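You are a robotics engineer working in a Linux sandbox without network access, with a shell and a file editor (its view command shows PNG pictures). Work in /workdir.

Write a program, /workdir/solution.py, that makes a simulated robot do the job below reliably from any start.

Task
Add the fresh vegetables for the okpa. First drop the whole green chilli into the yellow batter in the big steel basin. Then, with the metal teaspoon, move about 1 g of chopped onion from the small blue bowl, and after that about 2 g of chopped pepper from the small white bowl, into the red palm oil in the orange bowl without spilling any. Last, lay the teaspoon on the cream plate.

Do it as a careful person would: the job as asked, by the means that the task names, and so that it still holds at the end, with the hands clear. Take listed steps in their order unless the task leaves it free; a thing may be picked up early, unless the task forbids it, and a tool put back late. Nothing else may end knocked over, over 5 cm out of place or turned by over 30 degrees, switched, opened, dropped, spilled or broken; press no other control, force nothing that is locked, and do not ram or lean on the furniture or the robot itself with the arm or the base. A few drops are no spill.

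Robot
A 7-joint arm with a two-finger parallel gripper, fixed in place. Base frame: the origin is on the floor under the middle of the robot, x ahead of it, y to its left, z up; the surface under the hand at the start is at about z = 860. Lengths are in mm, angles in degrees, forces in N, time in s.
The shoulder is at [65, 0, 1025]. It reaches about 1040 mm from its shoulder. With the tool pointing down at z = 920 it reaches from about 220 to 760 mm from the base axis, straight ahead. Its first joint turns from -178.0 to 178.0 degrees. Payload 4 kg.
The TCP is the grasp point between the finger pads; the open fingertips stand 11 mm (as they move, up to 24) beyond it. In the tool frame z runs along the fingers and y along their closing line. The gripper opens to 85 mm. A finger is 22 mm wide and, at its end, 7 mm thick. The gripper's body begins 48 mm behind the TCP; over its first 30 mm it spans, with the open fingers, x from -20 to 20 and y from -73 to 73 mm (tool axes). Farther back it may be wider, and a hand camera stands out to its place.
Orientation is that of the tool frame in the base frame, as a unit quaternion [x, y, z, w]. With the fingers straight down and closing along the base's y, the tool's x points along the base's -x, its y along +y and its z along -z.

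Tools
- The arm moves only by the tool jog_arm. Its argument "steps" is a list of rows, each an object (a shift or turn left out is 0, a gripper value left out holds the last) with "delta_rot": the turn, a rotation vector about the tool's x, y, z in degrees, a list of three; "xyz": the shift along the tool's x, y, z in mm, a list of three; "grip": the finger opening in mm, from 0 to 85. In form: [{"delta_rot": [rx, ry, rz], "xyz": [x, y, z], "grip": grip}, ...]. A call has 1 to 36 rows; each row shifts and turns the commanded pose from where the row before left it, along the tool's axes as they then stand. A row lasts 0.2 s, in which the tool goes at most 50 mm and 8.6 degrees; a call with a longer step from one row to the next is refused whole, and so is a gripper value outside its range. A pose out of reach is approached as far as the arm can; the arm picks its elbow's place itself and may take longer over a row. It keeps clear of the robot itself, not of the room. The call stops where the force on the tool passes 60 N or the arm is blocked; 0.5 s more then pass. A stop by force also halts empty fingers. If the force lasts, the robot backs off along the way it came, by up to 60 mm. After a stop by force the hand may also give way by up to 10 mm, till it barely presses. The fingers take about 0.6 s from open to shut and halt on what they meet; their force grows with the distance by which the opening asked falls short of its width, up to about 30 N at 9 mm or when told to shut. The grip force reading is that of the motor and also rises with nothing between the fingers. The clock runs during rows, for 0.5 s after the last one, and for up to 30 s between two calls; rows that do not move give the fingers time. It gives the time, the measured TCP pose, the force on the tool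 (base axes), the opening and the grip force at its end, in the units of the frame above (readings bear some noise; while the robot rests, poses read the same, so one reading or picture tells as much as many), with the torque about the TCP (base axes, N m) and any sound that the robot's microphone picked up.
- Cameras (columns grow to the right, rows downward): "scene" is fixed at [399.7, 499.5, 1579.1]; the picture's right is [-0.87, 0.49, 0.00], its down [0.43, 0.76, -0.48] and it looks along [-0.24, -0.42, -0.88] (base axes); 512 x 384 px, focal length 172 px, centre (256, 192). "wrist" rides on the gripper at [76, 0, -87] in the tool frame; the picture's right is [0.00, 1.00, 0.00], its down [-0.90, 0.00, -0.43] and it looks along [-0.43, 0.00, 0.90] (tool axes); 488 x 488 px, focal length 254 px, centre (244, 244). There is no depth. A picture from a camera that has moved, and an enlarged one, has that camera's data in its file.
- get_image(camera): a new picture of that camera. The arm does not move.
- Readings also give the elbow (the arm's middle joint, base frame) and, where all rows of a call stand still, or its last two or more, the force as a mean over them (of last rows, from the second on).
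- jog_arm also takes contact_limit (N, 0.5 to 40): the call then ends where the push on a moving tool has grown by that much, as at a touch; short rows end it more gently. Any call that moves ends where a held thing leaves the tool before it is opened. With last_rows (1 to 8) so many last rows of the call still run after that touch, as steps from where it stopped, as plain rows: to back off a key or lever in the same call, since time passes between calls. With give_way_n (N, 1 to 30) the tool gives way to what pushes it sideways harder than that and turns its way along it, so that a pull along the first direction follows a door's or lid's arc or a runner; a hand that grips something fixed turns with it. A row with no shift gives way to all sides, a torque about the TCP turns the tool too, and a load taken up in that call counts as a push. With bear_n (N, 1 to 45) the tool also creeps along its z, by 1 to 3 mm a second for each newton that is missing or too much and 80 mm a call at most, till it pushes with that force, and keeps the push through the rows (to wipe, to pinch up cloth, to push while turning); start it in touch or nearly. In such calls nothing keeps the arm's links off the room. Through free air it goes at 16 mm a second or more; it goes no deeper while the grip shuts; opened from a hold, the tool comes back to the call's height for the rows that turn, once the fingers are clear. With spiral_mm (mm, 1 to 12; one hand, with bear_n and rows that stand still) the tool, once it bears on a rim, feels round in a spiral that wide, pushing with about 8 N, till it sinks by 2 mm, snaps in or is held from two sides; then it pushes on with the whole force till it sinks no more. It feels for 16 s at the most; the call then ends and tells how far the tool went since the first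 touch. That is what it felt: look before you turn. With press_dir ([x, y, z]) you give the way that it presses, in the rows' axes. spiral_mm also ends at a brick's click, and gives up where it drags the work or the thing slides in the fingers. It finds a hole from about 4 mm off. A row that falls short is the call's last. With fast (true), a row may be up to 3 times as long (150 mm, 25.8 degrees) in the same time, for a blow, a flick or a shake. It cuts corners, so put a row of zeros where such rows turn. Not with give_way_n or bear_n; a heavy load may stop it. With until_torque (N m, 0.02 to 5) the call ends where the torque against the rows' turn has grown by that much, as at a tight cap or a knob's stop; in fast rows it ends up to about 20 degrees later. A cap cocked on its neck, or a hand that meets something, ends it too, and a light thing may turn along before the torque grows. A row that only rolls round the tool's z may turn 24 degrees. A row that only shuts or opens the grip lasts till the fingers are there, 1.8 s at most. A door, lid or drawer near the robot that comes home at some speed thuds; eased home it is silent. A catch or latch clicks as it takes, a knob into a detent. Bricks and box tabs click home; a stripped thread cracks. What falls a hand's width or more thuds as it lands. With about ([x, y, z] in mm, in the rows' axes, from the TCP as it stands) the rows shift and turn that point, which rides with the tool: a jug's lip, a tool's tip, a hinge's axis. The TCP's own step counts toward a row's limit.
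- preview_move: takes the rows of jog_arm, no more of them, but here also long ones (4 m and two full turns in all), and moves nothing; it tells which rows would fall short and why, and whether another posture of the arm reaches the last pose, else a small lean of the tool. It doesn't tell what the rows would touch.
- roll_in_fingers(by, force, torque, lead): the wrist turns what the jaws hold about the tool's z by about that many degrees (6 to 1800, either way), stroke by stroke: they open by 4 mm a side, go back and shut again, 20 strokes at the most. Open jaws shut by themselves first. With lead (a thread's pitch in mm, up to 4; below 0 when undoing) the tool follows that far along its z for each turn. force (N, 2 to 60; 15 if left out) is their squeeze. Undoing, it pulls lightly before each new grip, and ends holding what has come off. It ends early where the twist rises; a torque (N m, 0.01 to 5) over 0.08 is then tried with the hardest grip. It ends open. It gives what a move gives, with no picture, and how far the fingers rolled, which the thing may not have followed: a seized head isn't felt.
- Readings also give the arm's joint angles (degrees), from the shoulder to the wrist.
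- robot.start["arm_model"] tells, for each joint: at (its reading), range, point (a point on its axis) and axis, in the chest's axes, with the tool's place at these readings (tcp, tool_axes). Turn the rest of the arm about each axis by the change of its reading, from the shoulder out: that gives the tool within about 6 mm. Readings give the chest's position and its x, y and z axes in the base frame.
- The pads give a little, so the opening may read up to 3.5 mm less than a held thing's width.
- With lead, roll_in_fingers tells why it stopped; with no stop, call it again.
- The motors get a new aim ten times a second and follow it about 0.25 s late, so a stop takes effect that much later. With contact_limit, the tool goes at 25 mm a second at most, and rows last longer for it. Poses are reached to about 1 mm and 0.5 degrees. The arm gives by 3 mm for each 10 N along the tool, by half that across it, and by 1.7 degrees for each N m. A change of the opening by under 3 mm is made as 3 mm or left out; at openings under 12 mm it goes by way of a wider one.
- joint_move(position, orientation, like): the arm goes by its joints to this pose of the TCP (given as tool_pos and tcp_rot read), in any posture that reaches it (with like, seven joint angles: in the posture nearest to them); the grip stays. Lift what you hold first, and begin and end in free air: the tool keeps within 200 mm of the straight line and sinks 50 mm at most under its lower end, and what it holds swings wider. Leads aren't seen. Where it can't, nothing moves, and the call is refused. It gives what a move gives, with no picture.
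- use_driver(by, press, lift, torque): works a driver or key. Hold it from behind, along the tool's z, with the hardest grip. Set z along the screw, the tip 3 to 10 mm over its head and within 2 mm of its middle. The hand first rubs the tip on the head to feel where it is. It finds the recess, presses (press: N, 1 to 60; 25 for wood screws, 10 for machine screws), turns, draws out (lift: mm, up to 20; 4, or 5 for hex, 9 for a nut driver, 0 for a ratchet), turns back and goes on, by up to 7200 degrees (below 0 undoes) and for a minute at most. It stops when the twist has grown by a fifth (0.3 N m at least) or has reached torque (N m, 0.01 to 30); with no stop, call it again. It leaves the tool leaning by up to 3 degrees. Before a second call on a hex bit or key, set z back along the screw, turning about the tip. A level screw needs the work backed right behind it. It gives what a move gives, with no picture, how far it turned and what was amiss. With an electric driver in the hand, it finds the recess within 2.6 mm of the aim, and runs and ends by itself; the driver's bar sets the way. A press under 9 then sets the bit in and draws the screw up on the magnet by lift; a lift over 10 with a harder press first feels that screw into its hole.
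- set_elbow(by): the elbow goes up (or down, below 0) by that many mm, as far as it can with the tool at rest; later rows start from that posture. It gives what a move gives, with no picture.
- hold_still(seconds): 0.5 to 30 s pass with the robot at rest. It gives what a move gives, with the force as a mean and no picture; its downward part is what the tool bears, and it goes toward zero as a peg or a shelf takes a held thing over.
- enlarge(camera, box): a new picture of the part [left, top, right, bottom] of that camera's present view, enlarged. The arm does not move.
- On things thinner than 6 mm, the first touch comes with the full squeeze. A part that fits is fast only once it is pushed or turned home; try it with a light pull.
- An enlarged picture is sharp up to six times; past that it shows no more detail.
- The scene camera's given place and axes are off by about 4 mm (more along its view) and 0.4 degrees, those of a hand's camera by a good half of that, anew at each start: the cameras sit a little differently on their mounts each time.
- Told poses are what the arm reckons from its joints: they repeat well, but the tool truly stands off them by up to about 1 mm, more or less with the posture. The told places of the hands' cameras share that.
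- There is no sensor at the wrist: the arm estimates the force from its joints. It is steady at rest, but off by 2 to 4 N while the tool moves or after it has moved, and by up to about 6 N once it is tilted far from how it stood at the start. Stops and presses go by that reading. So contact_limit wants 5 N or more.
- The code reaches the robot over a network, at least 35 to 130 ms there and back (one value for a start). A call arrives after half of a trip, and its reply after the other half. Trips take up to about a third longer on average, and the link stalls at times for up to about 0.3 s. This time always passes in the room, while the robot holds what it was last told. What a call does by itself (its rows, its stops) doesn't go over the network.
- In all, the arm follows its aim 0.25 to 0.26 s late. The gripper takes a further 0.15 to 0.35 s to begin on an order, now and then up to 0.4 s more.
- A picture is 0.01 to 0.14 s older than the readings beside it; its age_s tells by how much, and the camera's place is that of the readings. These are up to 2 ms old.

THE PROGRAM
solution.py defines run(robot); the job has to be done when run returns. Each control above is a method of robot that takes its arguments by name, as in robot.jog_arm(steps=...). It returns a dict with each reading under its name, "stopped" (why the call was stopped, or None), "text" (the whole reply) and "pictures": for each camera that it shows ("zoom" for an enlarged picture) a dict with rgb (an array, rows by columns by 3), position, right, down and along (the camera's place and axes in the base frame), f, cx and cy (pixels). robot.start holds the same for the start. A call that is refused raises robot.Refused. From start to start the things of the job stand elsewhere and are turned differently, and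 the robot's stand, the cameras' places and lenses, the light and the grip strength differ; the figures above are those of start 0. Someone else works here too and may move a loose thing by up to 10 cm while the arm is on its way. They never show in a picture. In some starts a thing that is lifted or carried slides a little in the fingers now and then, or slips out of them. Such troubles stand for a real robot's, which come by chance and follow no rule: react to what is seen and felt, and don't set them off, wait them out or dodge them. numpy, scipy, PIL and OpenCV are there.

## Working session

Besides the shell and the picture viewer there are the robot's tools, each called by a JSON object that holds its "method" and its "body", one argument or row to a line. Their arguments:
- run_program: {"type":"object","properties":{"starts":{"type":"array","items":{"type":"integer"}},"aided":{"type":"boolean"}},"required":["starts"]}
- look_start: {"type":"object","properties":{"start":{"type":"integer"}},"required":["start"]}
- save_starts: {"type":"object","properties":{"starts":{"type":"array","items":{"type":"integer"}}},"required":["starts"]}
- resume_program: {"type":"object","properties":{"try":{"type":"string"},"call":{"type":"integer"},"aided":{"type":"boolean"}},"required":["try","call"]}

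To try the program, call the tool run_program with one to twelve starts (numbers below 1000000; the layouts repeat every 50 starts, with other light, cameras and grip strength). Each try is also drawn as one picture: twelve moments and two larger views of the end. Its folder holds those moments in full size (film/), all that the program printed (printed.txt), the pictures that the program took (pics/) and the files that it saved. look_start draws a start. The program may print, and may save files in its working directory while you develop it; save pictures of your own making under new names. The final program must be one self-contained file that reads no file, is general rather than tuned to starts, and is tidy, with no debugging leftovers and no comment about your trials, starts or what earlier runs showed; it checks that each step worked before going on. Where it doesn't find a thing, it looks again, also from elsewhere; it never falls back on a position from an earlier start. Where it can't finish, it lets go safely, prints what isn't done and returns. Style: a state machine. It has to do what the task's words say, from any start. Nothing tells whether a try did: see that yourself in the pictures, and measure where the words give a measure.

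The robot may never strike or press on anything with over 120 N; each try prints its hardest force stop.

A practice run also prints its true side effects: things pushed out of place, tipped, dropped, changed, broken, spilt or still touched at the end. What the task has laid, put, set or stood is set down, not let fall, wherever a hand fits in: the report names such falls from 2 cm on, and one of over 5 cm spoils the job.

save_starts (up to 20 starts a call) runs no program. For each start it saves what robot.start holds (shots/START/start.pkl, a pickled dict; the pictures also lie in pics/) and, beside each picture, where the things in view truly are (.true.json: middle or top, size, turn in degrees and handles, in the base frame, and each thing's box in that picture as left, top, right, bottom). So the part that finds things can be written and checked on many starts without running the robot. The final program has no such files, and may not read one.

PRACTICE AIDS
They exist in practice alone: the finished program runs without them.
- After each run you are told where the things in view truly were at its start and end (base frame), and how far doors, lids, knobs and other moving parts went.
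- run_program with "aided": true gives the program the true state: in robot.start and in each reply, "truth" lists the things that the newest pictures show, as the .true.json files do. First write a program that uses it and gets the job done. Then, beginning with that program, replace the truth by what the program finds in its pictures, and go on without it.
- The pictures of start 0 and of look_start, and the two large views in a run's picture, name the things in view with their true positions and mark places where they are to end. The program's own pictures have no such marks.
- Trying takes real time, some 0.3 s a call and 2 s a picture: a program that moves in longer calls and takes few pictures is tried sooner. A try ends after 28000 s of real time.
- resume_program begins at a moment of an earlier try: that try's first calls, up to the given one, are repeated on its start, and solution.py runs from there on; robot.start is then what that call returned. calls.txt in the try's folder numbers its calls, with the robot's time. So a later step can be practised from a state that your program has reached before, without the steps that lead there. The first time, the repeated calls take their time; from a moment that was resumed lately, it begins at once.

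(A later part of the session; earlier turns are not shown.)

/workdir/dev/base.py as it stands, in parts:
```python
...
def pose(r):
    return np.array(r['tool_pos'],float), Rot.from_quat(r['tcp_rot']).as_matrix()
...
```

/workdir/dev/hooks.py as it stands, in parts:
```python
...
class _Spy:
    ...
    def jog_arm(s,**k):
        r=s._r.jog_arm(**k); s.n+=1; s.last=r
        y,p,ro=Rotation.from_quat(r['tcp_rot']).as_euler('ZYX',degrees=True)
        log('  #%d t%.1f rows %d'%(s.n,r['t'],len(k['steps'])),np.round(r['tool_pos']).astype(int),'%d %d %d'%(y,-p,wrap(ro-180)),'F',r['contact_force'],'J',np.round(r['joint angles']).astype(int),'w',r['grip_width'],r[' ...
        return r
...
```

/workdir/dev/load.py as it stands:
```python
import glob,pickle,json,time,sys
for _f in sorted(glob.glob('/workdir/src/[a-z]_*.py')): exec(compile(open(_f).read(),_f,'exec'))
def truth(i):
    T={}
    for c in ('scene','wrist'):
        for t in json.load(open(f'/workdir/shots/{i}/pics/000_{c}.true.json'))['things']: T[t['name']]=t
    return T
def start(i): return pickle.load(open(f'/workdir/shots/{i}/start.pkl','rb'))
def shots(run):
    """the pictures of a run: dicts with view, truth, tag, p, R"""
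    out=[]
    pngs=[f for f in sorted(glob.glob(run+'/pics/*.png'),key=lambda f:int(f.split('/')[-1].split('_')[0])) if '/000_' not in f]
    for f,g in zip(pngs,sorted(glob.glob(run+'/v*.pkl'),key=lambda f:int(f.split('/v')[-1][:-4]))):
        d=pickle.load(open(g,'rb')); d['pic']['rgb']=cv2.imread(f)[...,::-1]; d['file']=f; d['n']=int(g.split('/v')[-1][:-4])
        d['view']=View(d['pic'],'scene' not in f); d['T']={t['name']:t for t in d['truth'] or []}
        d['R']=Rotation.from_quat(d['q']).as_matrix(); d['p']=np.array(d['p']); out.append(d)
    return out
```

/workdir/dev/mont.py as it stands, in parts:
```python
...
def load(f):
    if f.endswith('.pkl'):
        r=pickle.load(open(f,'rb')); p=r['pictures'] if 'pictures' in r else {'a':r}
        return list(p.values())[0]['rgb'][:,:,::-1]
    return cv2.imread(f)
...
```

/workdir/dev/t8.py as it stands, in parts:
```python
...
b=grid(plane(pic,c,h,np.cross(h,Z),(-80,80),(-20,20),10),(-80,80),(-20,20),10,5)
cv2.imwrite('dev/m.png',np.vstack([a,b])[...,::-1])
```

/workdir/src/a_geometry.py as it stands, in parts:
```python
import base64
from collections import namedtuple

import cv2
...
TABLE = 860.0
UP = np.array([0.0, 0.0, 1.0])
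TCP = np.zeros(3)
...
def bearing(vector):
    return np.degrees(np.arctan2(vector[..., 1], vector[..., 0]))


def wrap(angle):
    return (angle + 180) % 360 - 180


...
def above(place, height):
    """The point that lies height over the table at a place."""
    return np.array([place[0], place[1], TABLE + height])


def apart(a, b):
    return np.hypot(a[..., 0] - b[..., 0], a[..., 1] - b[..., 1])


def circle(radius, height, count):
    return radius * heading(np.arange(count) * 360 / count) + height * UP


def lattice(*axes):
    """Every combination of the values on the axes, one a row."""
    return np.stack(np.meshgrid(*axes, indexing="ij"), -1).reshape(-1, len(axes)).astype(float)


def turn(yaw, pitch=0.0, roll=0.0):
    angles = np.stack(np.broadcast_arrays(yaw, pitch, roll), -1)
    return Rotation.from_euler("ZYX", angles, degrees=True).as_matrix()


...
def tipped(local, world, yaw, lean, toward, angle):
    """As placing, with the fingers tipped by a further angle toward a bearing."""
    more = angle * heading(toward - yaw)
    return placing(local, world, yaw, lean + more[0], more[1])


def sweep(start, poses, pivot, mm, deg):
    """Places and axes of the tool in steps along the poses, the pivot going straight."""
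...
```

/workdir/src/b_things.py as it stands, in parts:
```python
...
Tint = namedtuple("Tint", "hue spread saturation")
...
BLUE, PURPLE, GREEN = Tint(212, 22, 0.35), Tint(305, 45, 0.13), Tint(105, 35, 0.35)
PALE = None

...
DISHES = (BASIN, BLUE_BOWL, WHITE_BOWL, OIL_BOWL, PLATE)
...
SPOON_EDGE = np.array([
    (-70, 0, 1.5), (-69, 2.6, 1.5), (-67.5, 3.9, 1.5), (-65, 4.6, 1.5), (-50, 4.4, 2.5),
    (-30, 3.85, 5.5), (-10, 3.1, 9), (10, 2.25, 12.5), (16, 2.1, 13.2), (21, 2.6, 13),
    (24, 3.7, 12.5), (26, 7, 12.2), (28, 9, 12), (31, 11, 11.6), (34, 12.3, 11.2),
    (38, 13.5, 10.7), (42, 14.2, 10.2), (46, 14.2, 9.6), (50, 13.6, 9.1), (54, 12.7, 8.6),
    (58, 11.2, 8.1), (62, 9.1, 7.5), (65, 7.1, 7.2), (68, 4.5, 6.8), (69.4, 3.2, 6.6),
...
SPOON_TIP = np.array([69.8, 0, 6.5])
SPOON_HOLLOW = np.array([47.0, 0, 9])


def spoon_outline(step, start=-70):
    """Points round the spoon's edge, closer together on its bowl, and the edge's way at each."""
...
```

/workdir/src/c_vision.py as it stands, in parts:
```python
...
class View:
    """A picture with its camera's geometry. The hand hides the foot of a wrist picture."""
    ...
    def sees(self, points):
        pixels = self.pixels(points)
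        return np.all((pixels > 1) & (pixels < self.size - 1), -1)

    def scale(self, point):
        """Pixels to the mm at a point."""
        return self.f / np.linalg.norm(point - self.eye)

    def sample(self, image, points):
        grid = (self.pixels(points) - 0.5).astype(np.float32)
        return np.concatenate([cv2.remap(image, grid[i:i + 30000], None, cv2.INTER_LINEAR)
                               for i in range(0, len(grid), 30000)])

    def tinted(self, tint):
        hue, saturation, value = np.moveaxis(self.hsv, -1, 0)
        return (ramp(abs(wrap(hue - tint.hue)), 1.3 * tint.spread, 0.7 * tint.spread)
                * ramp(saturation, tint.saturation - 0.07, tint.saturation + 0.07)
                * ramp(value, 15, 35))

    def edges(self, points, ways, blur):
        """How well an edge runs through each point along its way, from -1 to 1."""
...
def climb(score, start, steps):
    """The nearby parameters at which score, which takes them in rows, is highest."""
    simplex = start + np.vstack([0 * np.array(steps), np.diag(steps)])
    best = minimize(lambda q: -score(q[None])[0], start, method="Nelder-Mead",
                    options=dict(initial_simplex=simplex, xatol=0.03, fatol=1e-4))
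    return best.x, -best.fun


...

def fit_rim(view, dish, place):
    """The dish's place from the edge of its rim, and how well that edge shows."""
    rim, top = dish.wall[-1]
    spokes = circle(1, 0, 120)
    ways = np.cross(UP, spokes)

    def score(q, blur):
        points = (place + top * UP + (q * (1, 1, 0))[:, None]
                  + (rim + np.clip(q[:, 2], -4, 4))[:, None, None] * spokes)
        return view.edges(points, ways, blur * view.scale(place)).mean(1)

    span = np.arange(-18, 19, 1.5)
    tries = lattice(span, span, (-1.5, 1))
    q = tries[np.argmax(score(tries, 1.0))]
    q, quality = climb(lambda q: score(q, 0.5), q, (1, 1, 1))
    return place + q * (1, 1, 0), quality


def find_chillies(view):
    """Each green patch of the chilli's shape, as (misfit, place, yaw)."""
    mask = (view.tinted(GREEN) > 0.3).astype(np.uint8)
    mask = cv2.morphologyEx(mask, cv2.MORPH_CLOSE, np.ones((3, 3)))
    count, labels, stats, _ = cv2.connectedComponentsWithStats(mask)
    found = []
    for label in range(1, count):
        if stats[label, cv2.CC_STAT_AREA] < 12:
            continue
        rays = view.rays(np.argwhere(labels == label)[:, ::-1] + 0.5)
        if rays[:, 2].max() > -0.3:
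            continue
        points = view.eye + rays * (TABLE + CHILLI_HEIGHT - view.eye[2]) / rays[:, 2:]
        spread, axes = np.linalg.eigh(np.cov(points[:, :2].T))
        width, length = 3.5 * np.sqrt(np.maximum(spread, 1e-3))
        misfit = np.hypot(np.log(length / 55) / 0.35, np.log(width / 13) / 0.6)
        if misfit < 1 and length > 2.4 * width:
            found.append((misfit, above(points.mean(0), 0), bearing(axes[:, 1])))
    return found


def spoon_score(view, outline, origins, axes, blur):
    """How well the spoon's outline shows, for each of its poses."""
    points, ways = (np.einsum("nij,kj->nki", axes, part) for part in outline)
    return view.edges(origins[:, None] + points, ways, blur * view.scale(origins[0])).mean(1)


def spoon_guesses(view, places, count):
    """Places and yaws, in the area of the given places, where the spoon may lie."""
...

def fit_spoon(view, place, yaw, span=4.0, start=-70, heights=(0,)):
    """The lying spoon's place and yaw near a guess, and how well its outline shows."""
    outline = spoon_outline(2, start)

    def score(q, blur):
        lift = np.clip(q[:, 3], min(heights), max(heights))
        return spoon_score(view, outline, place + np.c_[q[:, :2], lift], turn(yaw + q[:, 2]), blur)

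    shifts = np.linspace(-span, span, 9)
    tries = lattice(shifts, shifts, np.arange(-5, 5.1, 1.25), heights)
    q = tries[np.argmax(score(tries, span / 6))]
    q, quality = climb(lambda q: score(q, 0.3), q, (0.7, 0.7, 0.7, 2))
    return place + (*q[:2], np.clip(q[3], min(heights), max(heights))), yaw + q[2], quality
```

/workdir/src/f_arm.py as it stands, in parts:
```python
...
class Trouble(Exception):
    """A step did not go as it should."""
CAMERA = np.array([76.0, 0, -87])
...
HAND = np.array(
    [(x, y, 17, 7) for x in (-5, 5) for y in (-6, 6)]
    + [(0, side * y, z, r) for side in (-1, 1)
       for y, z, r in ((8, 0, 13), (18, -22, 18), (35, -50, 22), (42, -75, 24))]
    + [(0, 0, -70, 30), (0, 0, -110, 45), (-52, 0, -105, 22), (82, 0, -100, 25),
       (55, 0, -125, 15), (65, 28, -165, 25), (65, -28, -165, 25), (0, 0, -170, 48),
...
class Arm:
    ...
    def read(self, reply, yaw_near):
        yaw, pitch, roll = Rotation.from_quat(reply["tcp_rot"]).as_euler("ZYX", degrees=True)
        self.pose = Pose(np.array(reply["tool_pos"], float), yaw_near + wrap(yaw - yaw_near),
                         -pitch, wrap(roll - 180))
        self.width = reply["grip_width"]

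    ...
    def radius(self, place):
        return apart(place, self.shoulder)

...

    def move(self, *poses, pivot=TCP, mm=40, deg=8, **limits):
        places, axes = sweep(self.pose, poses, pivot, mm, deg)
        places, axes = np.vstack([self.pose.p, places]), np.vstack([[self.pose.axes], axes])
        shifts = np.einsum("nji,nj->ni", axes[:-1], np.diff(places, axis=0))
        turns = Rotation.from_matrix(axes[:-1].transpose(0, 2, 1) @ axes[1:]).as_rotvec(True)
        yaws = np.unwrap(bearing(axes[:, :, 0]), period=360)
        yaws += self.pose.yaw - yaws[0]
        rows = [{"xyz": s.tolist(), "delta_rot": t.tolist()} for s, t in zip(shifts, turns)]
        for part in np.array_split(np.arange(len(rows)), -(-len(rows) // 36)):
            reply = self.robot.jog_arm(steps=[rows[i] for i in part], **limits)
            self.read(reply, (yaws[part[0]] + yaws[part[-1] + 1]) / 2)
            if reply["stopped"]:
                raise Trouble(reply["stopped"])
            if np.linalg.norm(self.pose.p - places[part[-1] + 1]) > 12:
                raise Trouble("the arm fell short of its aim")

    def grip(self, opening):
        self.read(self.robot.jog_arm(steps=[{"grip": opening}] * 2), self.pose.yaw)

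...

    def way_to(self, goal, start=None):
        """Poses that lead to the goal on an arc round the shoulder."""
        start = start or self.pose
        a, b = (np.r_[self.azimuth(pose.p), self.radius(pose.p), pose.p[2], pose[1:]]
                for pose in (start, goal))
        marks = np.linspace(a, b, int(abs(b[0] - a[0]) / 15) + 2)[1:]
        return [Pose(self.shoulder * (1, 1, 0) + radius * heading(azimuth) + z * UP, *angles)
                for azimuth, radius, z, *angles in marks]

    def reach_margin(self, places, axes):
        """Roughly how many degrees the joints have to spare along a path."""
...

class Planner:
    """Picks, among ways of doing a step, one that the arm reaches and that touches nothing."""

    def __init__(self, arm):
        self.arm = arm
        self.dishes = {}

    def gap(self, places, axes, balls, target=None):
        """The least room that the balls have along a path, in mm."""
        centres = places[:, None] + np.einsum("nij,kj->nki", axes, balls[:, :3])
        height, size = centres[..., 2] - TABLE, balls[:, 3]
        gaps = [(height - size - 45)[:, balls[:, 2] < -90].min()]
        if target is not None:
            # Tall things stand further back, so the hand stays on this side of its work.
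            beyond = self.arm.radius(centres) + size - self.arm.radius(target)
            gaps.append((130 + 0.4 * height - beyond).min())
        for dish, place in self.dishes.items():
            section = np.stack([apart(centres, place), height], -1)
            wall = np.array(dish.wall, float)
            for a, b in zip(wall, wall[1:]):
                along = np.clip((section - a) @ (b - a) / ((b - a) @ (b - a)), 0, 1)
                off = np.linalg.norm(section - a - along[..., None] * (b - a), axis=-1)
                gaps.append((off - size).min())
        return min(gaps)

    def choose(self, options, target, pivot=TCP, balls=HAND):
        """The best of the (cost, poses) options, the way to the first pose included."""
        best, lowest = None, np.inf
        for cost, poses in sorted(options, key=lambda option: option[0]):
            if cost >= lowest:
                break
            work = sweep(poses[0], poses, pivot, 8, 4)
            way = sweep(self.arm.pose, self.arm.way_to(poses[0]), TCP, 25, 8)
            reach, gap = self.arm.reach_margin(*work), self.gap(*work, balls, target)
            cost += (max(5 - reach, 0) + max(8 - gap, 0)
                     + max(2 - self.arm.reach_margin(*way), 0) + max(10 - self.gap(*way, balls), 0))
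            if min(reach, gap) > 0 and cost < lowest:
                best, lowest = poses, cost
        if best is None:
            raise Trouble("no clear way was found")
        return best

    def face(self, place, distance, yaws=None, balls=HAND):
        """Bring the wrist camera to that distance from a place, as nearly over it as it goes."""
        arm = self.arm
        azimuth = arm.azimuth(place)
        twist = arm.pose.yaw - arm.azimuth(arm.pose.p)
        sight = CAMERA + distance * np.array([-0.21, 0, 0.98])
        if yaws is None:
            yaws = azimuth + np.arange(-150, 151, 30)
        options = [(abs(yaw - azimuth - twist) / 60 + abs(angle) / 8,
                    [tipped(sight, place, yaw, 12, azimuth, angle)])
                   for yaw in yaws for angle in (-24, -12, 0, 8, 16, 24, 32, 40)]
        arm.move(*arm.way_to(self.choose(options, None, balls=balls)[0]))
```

View /workdir/start0/pics/000_scene.png

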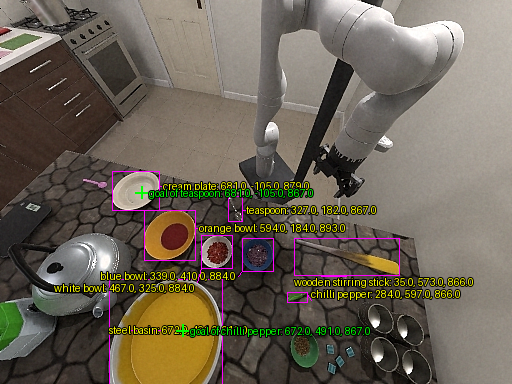

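```bash
cd /workdir && cat > dev/p3.py <<'E'
exec(open('/workdir/dev/load.py').read())
g=np.arange(-1050,1051,12.); P=lattice(g,g,[TABLE]); r=apart(P,np.array([60,0])); P=P[(r>150)&(r<1050)]; r=apart(P,np.array([60,0]))
for run in ['runs/020_start1']+sorted(glob.glob('runs/021_*')):
    S=shots(run); T={}
    for d in S: T.update(d['T'])
    V=[d for d in S if d['tag']=='survey']
    o=''
    for d in V:
        v=d['view']; t=d['T'].get('teaspoon',T['teaspoon']); c=np.array(t['centre'])
        R=[fit_spoon(v,p,y) for p,y in spoon_guesses(v,P[r<800],4)]
        R.sort(key=lambda x:-x[2])
        o+=' ['+' '.join('%.2f(%d,%d)'%(q,apart(p,c),wrap(y-t['yaw'])) for p,y,q in R[:2])+']'
    print(run[-8:],o)
    o=''
    for d in S:
        if d['tag']=='teaspoon':
            v=d['view']; t=d['T'].get('teaspoon')
            if not t: o+=' none'; continue
            c=above(t['centre'],0)
            p,y,q=fit_spoon(v,c,t['yaw'],8); p2,y2,q2=fit_spoon(v,c,t['yaw']+180,8)
            o+=' | %.2f (%.1f %.1f %.1f) flip %.2f'%(q,*(p-c)[:2],y-t['yaw'],q2)
    print('      ',o)
E
python dev/p3.py; python -c "
import json;print(json.load(open('shots/3/pics/000_scene.true.json')))"
```

```text
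0_start1  [0.59(3,0) 0.57(142,-39)] [0.54(259,-152) 0.51(167,-109)] [0.52(517,73) 0.52(384,146)] [0.60(683,-162) 0.53(773,-163)]
        | 0.64 (1.0 2.6 -0.2) flip 0.45 | 0.68 (1.7 1.6 0.0) flip 0.33 | 0.66 (3.8 -1.3 0.4) flip 0.28
_start13  [0.73(600,89) 0.47(633,84)] [0.71(6,0) 0.53(306,-42)] [0.66(7,0) 0.52(522,92)] [0.57(481,89) 0.55(858,93)]
        | 0.72 (4.9 0.6 0.0) flip 0.31 | 0.75 (5.0 0.7 0.2) flip 0.28 | 0.72 (4.5 -7.3 0.2) flip 0.20
_start17  [0.61(859,148) 0.52(642,111)] [0.56(510,-79) 0.47(576,147)] [0.62(2,0) 0.57(298,-94)] [0.75(504,-75) 0.67(3,0)]
        | 0.66 (-0.4 -2.3 0.4) flip 0.38 | 0.74 (-0.9 -0.8 -0.8) flip 0.26 | 0.80 (-3.1 -1.3 -0.6) flip 0.27
_start18  [0.52(527,-89) 0.51(261,39)] [0.51(558,-90) 0.50(549,86)] [0.61(9,0) 0.54(148,75)] [0.72(8,0) 0.71(495,90)]
        | 0.68 (5.6 1.4 -0.3) flip 0.30 | 0.77 (5.8 1.5 -0.1) flip 0.25 | 0.74 (2.6 -0.8 -0.1) flip 0.21
_start19  [0.57(292,169) 0.55(219,-21)] [0.73(1,0) 0.52(267,-115)] [0.78(4,0) 0.51(209,-127)] [0.52(298,-179) 0.52(392,13)]
        | 0.64 (3.0 0.2 0.4) flip 0.36 | 0.74 (3.3 0.3 0.2) flip 0.33 | 0.77 (2.7 0.1 0.3) flip 0.29
_start24  [0.76(451,142) 0.63(4,1)] [0.74(3,0) 0.50(333,14)] [0.47(688,-74) 0.46(665,-60)]
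       
_start27  [0.56(358,7) 0.51(381,-164)] [0.72(1,0) 0.49(198,59)] [0.58(244,72) 0.54(183,-9)] [0.47(272,56) 0.45(218,-164)]
        | 0.59 (2.6 -0.1 -1.7) flip 0.35 | 0.75 (-0.7 0.2 0.4) flip 0.32 | 0.75 (-3.0 2.0 0.4) flip 0.25
1_start3  [0.76(439,-99) 0.66(3,0)] [0.75(2,1) 0.56(274,-39)] [0.48(684,-34) 0.44(648,-4)] [0.53(926,125) 0.52(939,-53)]
        | 0.50 (5.5 -1.6 1.5) flip 0.30 | 0.67 (5.0 -2.0 0.5) flip 0.30 | 0.71 (1.1 0.6 0.2) flip 0.23
_start30  [0.60(691,-86) 0.58(679,-87)] [0.61(3,0) 0.60(556,7)] [0.65(2,0) 0.54(644,-54)] [0.59(344,22) 0.55(170,-98)]
        | 0.65 (-0.6 3.1 0.7) flip 0.26 | 0.72 (-0.6 3.1 0.4) flip 0.25 | 0.75 (-2.1 2.2 0.3) flip 0.25
1_start8  [0.72(781,178) 0.54(320,163)] [0.61(2,0) 0.48(350,44)] [0.65(2,0) 0.51(377,-2)] [0.52(281,173) 0.49(304,5)]
        | 0.67 (1.3 -2.3 0.7) flip 0.39 | 0.76 (1.8 -2.1 -0.1) flip 0.29 | 0.79 (0.8 -1.4 -0.0) flip 0.30
{'time_s': 0.0, 'things': [{'name': 'chilli pepper', 'centre': [305.0, 367.0, 866.0], 'size': [75.0, 15.0, 16.0], 'yaw': -62.0, 'tilt': 28, 'foot_top_z': [851.0, 882.0], 'box': [171, 216, 184, 221]}, {'name': 'steel basin', 'centre': [672.0, 491.0, 910.0], 'size': [302.0, 302.0, 100.0], 'yaw': -45.0, 'tilt': 0, 'foot_top_z': [860.0, 960.0], 'box': [223, 159, 281, 196]}, {'name': 'teaspoon', 'centre': [515.0, 8.0, 867.0], 'size': [140.0, 29.0, 14.0], 'yaw': -125.0, 'tilt': 0, 'foot_top_z': [860.0, 874.0], 'handles': [[527.0, 24.0, 867.0]], 'box': [262, 247, 272, 277]}, {'name': 'blue bowl', 'centre': [262.0, 533.0, 884.0], 'size': [116.0, 116.0, 49.0], 'yaw': 135.0, 'tilt': 0, 'foot_top_z': [860.0, 909.0], 'box': [145, 188, 173, 207]}, {'name': 'orange bowl', 'centre': [594.0, 184.0, 893.0], 'size': [188.0, 188.0, 67.0], 'yaw': -45.0, 'tilt': 0, 'foot_top_z': [860.0, 927.0], 'box': [239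, 199, 290, 231]}, {'name': 'white bowl', 'centre': [421.0, 289.0, 884.0], 'size': [116.0, 116.0, 49.0], 'yaw': 43.0, 'tilt': 0, 'foot_top_z': [860.0, 909.0], 'box': [196, 205, 227, 228]}, {'name': 'cream plate', 'centre': [677.0, -109.0, 879.0], 'size': [202.0, 202.0, 38.0], 'yaw': 150.0, 'tilt': 0, 'foot_top_z': [860.0, 898.0], 'box': [301, 240, 373, 290]}]}
```

```bash
cd /workdir && cat > dev/p4.py <<'E'
exec(open('/workdir/dev/load.py').read())
g=np.arange(-1050,1051,12.); P=lattice(g,g,[TABLE]); r=apart(P,np.array([60,0])); P=P[(r>150)&(r<1050)]; r=apart(P,np.array([60,0]))
tiles=[]
for run in ['runs/020_start1']+sorted(glob.glob('runs/021_*')):
    S=shots(run); T={}
    for d in S: T.update(d['T'])
    V=[d for d in S if d['tag']=='survey']
    for d in V:
        v=d['view']; t=d['T'].get('teaspoon',T['teaspoon']); c=np.array(t['centre'])
        R=[fit_spoon(v,p,y) for p,y in spoon_guesses(v,P[r<800],4)]
        R.sort(key=lambda x:-x[2])
        for p,y,q in R[:2]:
            if q>0.595:
                G=lattice(np.linspace(-40,40,80),np.linspace(-100,100,200),[9])[:,[1,0,2]]@turn(y).T+p
                im=v.sample(v.rgb,G.reshape(80,200,3))[...,::-1].copy()
                cv2.putText(im,'%.2f %d r%d'%(q,apart(p,c),apart(p,np.array([60,0]))),(2,12),0,0.45,(0,255,255)); tiles.append(im)
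while len(tiles)%5: tiles.append(tiles[0]*0)
cv2.imwrite('dev/m.png',np.vstack([np.hstack(tiles[i:i+5]) for i in range(0,len(tiles),5)]))
E
python dev/p4.py
```

```text
(no output)
```

View /workdir/dev/m.png

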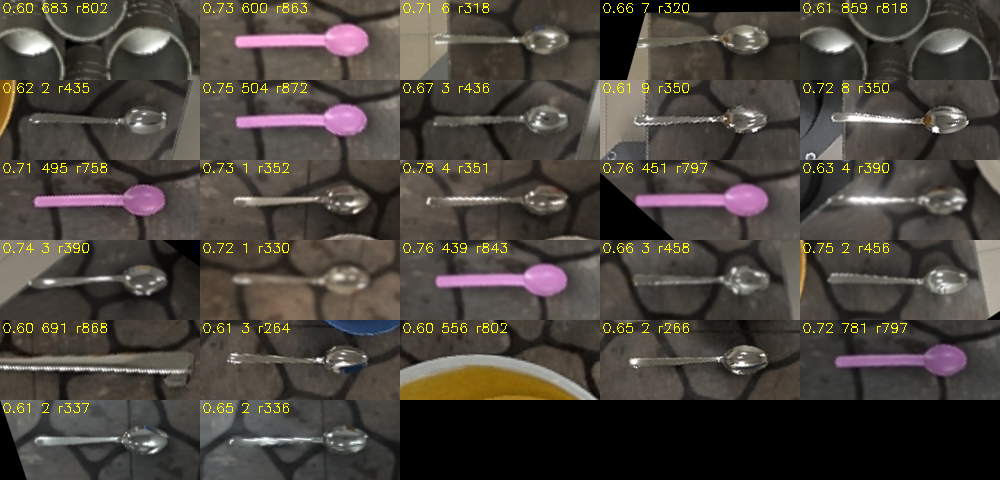

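```bash
cd /workdir && ls runs/018_start2 | head -60; cat > dev/v1.py <<'E'
exec(open('/workdir/dev/load.py').read())
T=[]
for run in ('runs/018_start2','runs/018_start3'):
    for k in range(4):
        r=pickle.load(open(f'{run}/s{k}_1.pkl','rb')); T.append(cv2.resize(r['pictures']['zoom']['rgb'][...,::-1],(366,366),interpolation=cv2.INTER_AREA))
cv2.imwrite('dev/m.png',np.vstack([np.hstack(T[:4]),np.hstack(T[4:])]))
print({k:v for k,v in r['pictures']['zoom'].items() if k!='rgb'})
E
python dev/v1.py
```

```text
calls.txt
d0.pkl
d1.pkl
d2.pkl
d3.pkl
d4.pkl
d5.pkl
d6.pkl
empty.pkl
film
film.png
log.txt
pics
printed.txt
s0_0.pkl
s0_1.pkl
s0_2.pkl
s0_3.pkl
s0_4.pkl
s0_5.pkl
s1_0.pkl
s1_1.pkl
s1_2.pkl
s1_3.pkl
s1_4.pkl
s1_5.pkl
s2_0.pkl
s2_1.pkl
s2_2.pkl
s2_3.pkl
s2_4.pkl
s2_5.pkl
s3_0.pkl
s3_1.pkl
s3_2.pkl
s3_3.pkl
s3_4.pkl
s3_5.pkl
s4_0.pkl
s4_1.pkl
s4_2.pkl
s4_3.pkl
s4_4.pkl
s4_5.pkl
s5_0.pkl
s5_1.pkl
s5_2.pkl
s5_3.pkl
s5_4.pkl
s5_5.pkl
s6_0.pkl
s6_1.pkl
s6_2.pkl
s6_3.pkl
s6_4.pkl
s6_5.pkl
solution.py
{'position': array([ 326.1,  521. , 1084.1]), 'right': array([ 0.1863,  0.9825, -0.001 ]), 'down': array([ 0.9315, -0.1769, -0.3179]), 'along': array([-0.3125,  0.0582, -0.9481]), 'f': 937.4, 'cx': 244.0, 'cy': 495.4, 'age_s': 0.028}
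```

View /workdir/dev/m.png

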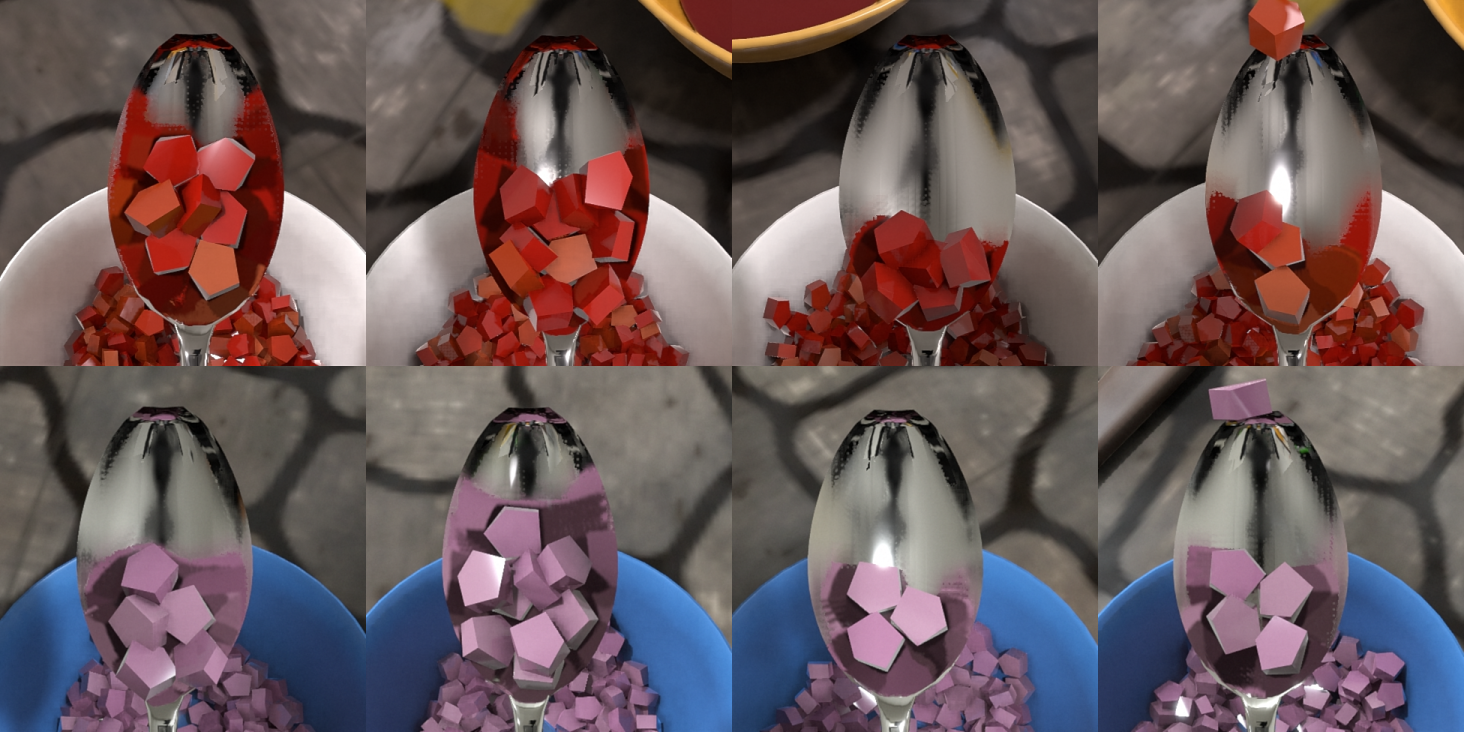

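```bash
cd /workdir && python - <<'E'
import re
def sub(f,a,b):
    s=open(f).read(); assert s.count(a)==1,(f,a,s.count(a)); open(f,'w').write(s.replace(a,b))
sub('src/a_geometry.py','from collections import namedtuple\n','from collections import Counter, namedtuple\nfrom enum import Enum\n')
sub('src/b_things.py','PALE = None','PINK = Tint(315, 35, 0.25)\nPALE = None')
s=open('src/c_vision.py').read()
a=s.index('def fit_rim'); b=s.index('def find_chillies')
s=s[:a]+'''def fit_rim(view, dish, place):
    """The dish's place from the edge of its rim, and how well that edge shows."""
    rim, top = dish.wall[-1]
    spokes = circle(1, 0, 120)
    spokes = spokes[view.sees(place + top * UP + rim * spokes)]
    if len(spokes) < 50:
        return place, 0.0
    ways = np.cross(UP, spokes)

    def score(q, blur):
        points = (place + top * UP + (q * (1, 1, 0))[:, None]
                  + (rim + np.clip(q[:, 2], -2.5, 2.5))[:, None, None] * spokes)
        return view.edges(points, ways, blur * view.scale(place)).mean(1)

    span = np.linspace(-0.3, 0.3, 25) * rim
    tries = lattice(span, span, (-1.5, 1))
    q = tries[np.argmax(score(tries, rim / 57))]
    q, quality = climb(lambda q: score(q, 0.5), q, (1, 1, 1))
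    return place + q * (1, 1, 0), quality


def find_dish(views, dish, places):
    """The dish's place by its colours and its rim, and how well the rim shows."""
    fits = [(likeness, *fit_rim(view, dish, place))
            for place, likeness in dish_places(views, dish, places, 2) for view in views]
    return max(fits, key=lambda fit: fit[0] + fit[2])[1:]


'''+s[b:]
a=s.index('def fit_spoon')
s=s[:a]+'''def fit_spoon(view, place, yaw, span=4.0):
    """The lying spoon's place and yaw near a guess, and how well its outline shows."""
    outline = spoon_outline(2)

    def score(q, blur):
        return spoon_score(view, outline, place + q * (1, 1, 0), turn(yaw + q[:, 2]), blur)

    shifts = np.linspace(-span, span, 9)
    tries = lattice(shifts, shifts, np.arange(-5, 5.1, 1.25))
    q = tries[np.argmax(score(tries, span / 6))]
    q, quality = climb(lambda q: score(q, 0.3), q, (0.7, 0.7, 0.7))
    return place + q * (1, 1, 0), yaw + q[2], quality


def find_spoons(view, places):
    """Each metal spoon that may lie at one of the places, as (misfit, place, yaw)."""
    found = []
    for guess in spoon_guesses(view, places, 4):
        place, yaw, quality = fit_spoon(view, *guess)
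        spine = place + (SPOON_EDGE * (1, 0, 1)) @ turn(yaw).T
        plastic = view.sample(view.tinted(PINK), spine[None]).mean() > 0.5
        if quality > 0.48 and not plastic:
            found.append((1 - quality, place, yaw))
    return found


class Hold:
    """How the spoon sits in the fingers: the place of its hollow in the tool's frame, the
    tool's lean at which it lies level, and its skew. Rows of these give many holds at once."""

    def __init__(self, values):
        self.values = np.asarray(values, float)
        self.hollow, self.lean, skew = self.values[..., :3], *self.values.T[3:]
        self.axes = np.swapaxes(turn(0, -self.lean, 180), -1, -2) @ turn(skew)
        self.tip = self.point(SPOON_TIP)

    def point(self, local):
        return self.hollow + self.axes @ (local - SPOON_HOLLOW)

    @property
    def pinch(self):
        """Where the handle passes between the pads, in the tool's frame."""
        back, front = self.point(SPOON_HANDLE[2]), self.point(SPOON_HANDLE[3])
        return back + (front - back) * back[..., :1] / (back - front)[..., :1]


def fit_hold(view, pose, hold, reach):
    """The hold within reach mm of an earlier one, and how well the spoon's outline shows."""
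    outline = spoon_outline(1.5, 12)

    def score(q, blur):
        holds = Hold(q)
        origins = pose.p + holds.point(TCP) @ pose.axes.T
        side, depth = holds.pinch.T[1:]
        doubt = (side / 8) ** 2 + ((depth - 14) / 12) ** 2 + (q[:, 4] / 6) ** 2
        return spoon_score(view, outline, origins, pose.axes @ holds.axes, blur) - 0.02 * doubt

    x, y, z, lean, skew = hold.values
    tries = lattice(x + np.arange(-reach, reach + 1, 1.5), y + np.arange(-3, 4, 1.5),
                    z + np.arange(-reach, reach + 1, 4), lean + np.arange(-10, 21, 10), [skew])
    tries = tries[np.argsort(-score(tries, 0.8))[:3]]
    fits = [climb(lambda q: score(q, 0.3), q, (0.7, 0.7, 2, 4, 1)) for q in tries]
    q, quality = max(fits, key=lambda fit: fit[1])
    return Hold(q), quality
'''
open('src/c_vision.py','w').write(s)
sub('src/b_things.py','SPOON_HOLLOW = np.array([47.0, 0, 9])\n','SPOON_HOLLOW = np.array([47.0, 0, 9])\nSPOON_HANDLE = np.array([(-67.0, 0, 1), (-52, 0, 1.5), (-36, 0, 4), (10, 0, 11)])\n')

s=open('src/f_arm.py').read()
a=s.index('    def move(self'); b=s.index('    def grip(self')
s=s[:a]+'''    def rows(self, places, axes):
        """The rows of jog_arm that lead from here through the given places and axes."""
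        places, axes = np.vstack([self.pose.p, places]), np.vstack([[self.pose.axes], axes])
        shifts = np.einsum("nji,nj->ni", axes[:-1], np.diff(places, axis=0))
        turns = Rotation.from_matrix(axes[:-1].transpose(0, 2, 1) @ axes[1:]).as_rotvec(True)
        return [{"xyz": s.tolist(), "delta_rot": t.tolist()} for s, t in zip(shifts, turns)]

    def reaches(self, poses):
        rows = self.rows([pose.p for pose in poses], [pose.axes for pose in poses])
        try:
            return "would fall short" not in self.robot.preview_move(steps=rows[:36])
        except self.robot.Refused:
            return True

    def move(self, *poses, pivot=TCP, mm=40, deg=8, **limits):
        places, axes = sweep(self.pose, poses, pivot, mm, deg)
        yaws = np.unwrap(np.r_[self.pose.yaw, bearing(axes[:, :, 0])], period=360)
        for part in np.array_split(np.arange(len(places)), -(-len(places) // 36)):
            reply = self.robot.jog_arm(steps=self.rows(places[part], axes[part]), **limits)
            self.read(reply, (yaws[part[0]] + yaws[part[-1] + 1]) / 2)
            if reply["stopped"]:
                raise Trouble(reply["stopped"])
            if np.linalg.norm(self.pose.p - places[part[-1]]) > 12:
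                raise Trouble("the arm fell short of its aim")

'''+s[b:]
s=s.replace('''        marks = np.linspace(a, b, int(abs(b[0] - a[0]) / 15) + 2)[1:]
''','''        marks = np.linspace(a, b, int(max(abs(b[0] - a[0]) / 15, abs(b[3] - a[3]) / 45)) + 2)[1:]
''')
s=s.replace('''    def way_to(self, goal, start=None):
        """Poses that lead to the goal on an arc round the shoulder."""
        start = start or self.pose
''','''    def way_to(self, goal):
        """Poses that lead to the goal on an arc round the shoulder."""
''').replace("for pose in (start, goal))","for pose in (self.pose, goal))")
a=s.index('class Planner')
s=s[:a]+'''class Planner:
    """Picks, among ways of doing a step, one that the arm reaches and that touches nothing."""

    def __init__(self, arm):
        self.arm = arm
        self.dishes = {}
        self.carry(None)

    def carry(self, hold):
        """Reckon with a spoon in the hand, or with none."""
        self.hold, self.balls = hold, HAND
        if hold is not None:
            self.balls = np.vstack([HAND, [(*hold.point(at), 4) for at in SPOON_HANDLE]])

    def gap(self, places, axes, target=None):
        """The least room that the hand has along a path, in mm."""
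        centres = places[:, None] + np.einsum("nij,kj->nki", axes, self.balls[:, :3])
        height, size = centres[..., 2] - TABLE, self.balls[:, 3]
        gaps = [(height - size - 45)[:, self.balls[:, 2] < -90].min()]
        if target is not None:
            # Tall things stand further back, so the hand stays on this side of its work.
            beyond = self.arm.radius(centres) + size - self.arm.radius(target)
            gaps.append((130 + 0.4 * height - beyond).min())
        for dish, place in self.dishes.items():
            section = np.stack([apart(centres, place), height], -1)
            wall = np.array(dish.wall, float)
            for a, b in zip(wall, wall[1:]):
                along = np.clip((section - a) @ (b - a) / ((b - a) @ (b - a)), 0, 1)
                off = np.linalg.norm(section - a - along[..., None] * (b - a), axis=-1)
                gaps.append((off - size).min())
        return min(gaps)

    def choose(self, options, target=None, pivot=TCP):
        """The best of the (cost, poses) options, the way to the first pose included."""
        arm, queue = self.arm, [(cost, False, k) for k, (cost, _) in enumerate(options)]
        while queue:
            queue.sort(reverse=True)
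            cost, weighed, k = queue.pop()
            poses = options[k][1]
            way = arm.way_to(poses[0])
            if weighed:
                if arm.reaches(way + poses[1:]):
                    return poses
                continue
            work, way = sweep(poses[0], poses, pivot, 8, 4), sweep(arm.pose, way, TCP, 25, 8)
            reach, gap = arm.reach_margin(*work), self.gap(*work, target)
            if min(reach, gap) > 0:
                cost += (max(5 - reach, 0) + max(8 - gap, 0)
                         + max(2 - arm.reach_margin(*way), 0) + max(10 - self.gap(*way), 0))
                queue.append((cost, True, k))
        raise Trouble("no clear way was found")

    def go(self, pose, mm=40):
        self.arm.move(*self.arm.way_to(pose), mm=mm)

    def face(self, place, distance, yaws=None):
        """Bring the wrist camera to that distance from a place, as nearly over it as it goes."""
        arm = self.arm
        azimuth = arm.azimuth(place)
        twist = arm.pose.yaw - arm.azimuth(arm.pose.p)
        lean, angles = 12, (-24, -12, 0, 8, 16, 24, 32, 40)
        if self.hold is not None:
            lean, angles = self.hold.lean + 12, (0, 8)
        if yaws is None:
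            yaws = azimuth + np.arange(-150, 151, 30)
        sight = np.array([-0.21, 0, 0.98])
        options = [(abs(yaw - azimuth - twist) / 60 + abs(angle) / 8 + 40 * (1 - part),
                    [tipped(CAMERA + part * distance * sight, place, yaw, lean, azimuth, angle)])
                   for yaw in yaws for angle in angles for part in (1, 0.9, 0.8)]
        self.go(self.choose(options)[0])
'''
open('src/f_arm.py','w').write(s)
E
cat > dev/p5.py <<'E'
exec(open('/workdir/dev/load.py').read())
g=np.arange(-1050,1051,12.); P=lattice(g,g,[TABLE]); r=apart(P,np.array([60,0])); P=P[(r>150)&(r<1020)]; r=apart(P,np.array([60,0]))
for run in ['runs/020_start1']+sorted(glob.glob('runs/021_*')):
    S=shots(run); T={}
    for d in S: T.update(d['T'])
    V=[d['view'] for d in S if d['tag']=='survey']; i=int(run.split('start')[1]); sv=View(start(i)['pictures']['scene'])
    o='';t=time.time()
    for d in DISHES:
        p,s=find_dish(V+[sv],d,P); c=np.array(T[d.name]['centre']); o+=' | %.2f e%d'%(s,apart(p,c))
    print(run[-8:],o,'%.1f'%(time.time()-t))
    c=np.array(T['chilli pepper']['centre']); print('   chilli',[[('%.2f'%m,int(apart(p,c)),int(apart(p,np.array([60,0])))) for m,p,y in find_chillies(v)] for v in [sv]+[d['view'] for d in S if d['tag']!='teaspoon']])
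E
python dev/p5.py
```

```text
0_start1  | 0.89 e11 | 0.91 e2 | 0.95 e2 | 0.96 e3 | 0.95 e2 1.2
   chilli [[], [], [('0.81', 1037, 1092)], [('0.52', 7, 481)], [('0.58', 7, 479)], [('0.40', 6, 480)]]
_start13  | 0.95 e9 | 0.90 e6 | 0.96 e7 | 0.94 e8 | 0.96 e8 1.2
   chilli [[('0.71', 16, 539)], [('0.77', 1066, 1172)], [], [('0.82', 10, 530)], [('0.75', 10, 531)], [('0.69', 9, 530)]]
_start17  | 0.96 e7 | 0.92 e6 | 0.96 e5 | 0.94 e2 | 0.95 e2 1.5
   chilli [[('0.46', 8, 516)], [('0.73', 4, 514)], [('0.76', 5, 514)], [('0.65', 7, 514)], [], [('0.66', 4, 514)]]
_start18  | 0.87 e17 | 0.91 e7 | 0.86 e10 | 0.95 e5 | 0.94 e7 1.1
   chilli [[], [('0.48', 9, 719)], [('0.53', 2, 721)], [], [], [('0.41', 2, 721)]]
_start19  | 0.77 e4 | 0.88 e1 | 0.95 e1 | 0.97 e0 | 0.96 e0 1.1
   chilli [[], [], [], [('0.53', 8, 653)], [('0.69', 6, 653)], [('0.49', 7, 653)]]
_start24  | 0.91 e0 | 0.89 e3 | 0.96 e0 | 0.93 e3 | 0.91 e0 0.9
   chilli [[('0.58', 9, 560)], [], [('0.48', 3, 556)], [('0.51', 4, 556)]]
_start27  | 0.94 e6 | 0.89 e3 | 0.97 e3 | 0.95 e2 | 0.93 e13 1.6
   chilli [[('0.85', 2, 765)], [], [], [], [], [('0.59', 5, 761)]]
1_start3  | 0.52 e11 | 0.90 e2 | 0.96 e2 | 0.94 e3 | 0.96 e2 1.0
   chilli [[], [], [('0.42', 5, 444)], [('0.40', 4, 443)], [('0.47', 4, 443)], [('0.43', 4, 444), ('0.71', 336, 752)]]
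_start30  | 0.92 e3 | 0.87 e4 | 0.93 e1 | 0.94 e1 | 0.95 e2 1.4
   chilli [[], [('0.37', 6, 494)], [('0.49', 6, 493)], [], [], [('0.30', 7, 495)]]
1_start8  | 0.90 e10 | 0.89 e2 | 0.95 e2 | 0.95 e1 | 0.95 e1 1.0
   chilli [[('0.49', 13, 525)], [], [], [('0.51', 8, 532)], [('0.54', 8, 530)], [('0.28', 8, 530)]]
```

```bash
cd /workdir && cat > dev/p6.py <<'E'
exec(open('/workdir/dev/load.py').read())
tiles=[]
for run in ['runs/020_start1']+sorted(glob.glob('runs/021_*')):
    S=shots(run); T={}
    for d in S: T.update(d['T'])
    c=np.array(T['chilli pepper']['centre']); o=''
    for d in S:
        if d['tag']=='teaspoon': continue
        view=d['view']
        mask = (view.tinted(GREEN) > 0.3).astype(np.uint8)
        mask = cv2.morphologyEx(mask, cv2.MORPH_CLOSE, np.ones((3, 3)))
        count, labels, stats, _ = cv2.connectedComponentsWithStats(mask)
        for label in range(1,count):
            if stats[label,4]<12: continue
            rays = view.rays(np.argwhere(labels == label)[:, ::-1] + 0.5)
            if rays[:, 2].max() > -0.3: continue
            points = view.eye + rays * (TABLE + CHILLI_HEIGHT - view.eye[2]) / rays[:, 2:]
            spread, axes = np.linalg.eigh(np.cov(points[:, :2].T)); w,l=3.5*np.sqrt(np.maximum(spread,1e-3))
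            p=points.mean(0); true=apart(p,c)<25
            if true or (30<l<110 and l>2.2*w and apart(p,np.array([60,0]))<950):
                h=np.median(view.hsv[labels==label],0)
                o+=' %s%d/%d(%d %.2f)'%('*' if true else '',l,w,h[0],h[1])
                if not true or d['tag']!='survey' or '27' in run:
                    G=lattice(np.linspace(-60,60,120),np.linspace(-60,60,120),[0])+p
                    tiles.append(view.sample(view.rgb,G.reshape(120,120,3))[...,::-1].copy())
        o+=' |'
    print(run[-8:],o)
while len(tiles)%9: tiles.append(tiles[0]*0)
cv2.imwrite('dev/m.png',np.vstack([np.hstack(tiles[i:i+9]) for i in range(0,len(tiles),9)]))
E
python dev/p6.py
```

```text
0_start1  | | *59/17(101 0.50) | *57/18(100 0.57) | *58/16(101 0.60) |
_start13  | *64/22(94 0.56) | *66/18(94 0.57) | *69/16(94 0.61) | *68/15(97 0.64) |
_start17  *68/16(100 0.52) | *70/15(101 0.43) | *64/17(102 0.46) | *37/17(104 0.46) | *68/14(101 0.49) |
_start18  *58/16(100 0.57) | *59/17(100 0.54) | | | *61/15(101 0.53) |
_start19  | *29/14(90 0.51) | *58/17(95 0.53) | *59/19(92 0.51) | *62/16(95 0.57) |
_start24  | *59/16(98 0.52) 96/42(132 0.42) | *61/16(100 0.54) |
_start27  64/24(114 0.40) *52/26(93 0.52) | *61/23(91 0.51) | | | *62/17(94 0.61) |
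1_start3  | *53/16(102 0.53) 75/24(125 0.39) | *55/16(103 0.50) | 84/35(131 0.44) *59/16(101 0.50) | *61/15(102 0.53) 45/9(128 0.41) |
_start30  *56/16(96 0.59) | *58/17(97 0.64) | | | *57/15(97 0.69) |
1_start8  | | *60/16(108 0.48) | *56/17(106 0.54) 70/27(138 0.48) | *56/15(105 0.60) |
```

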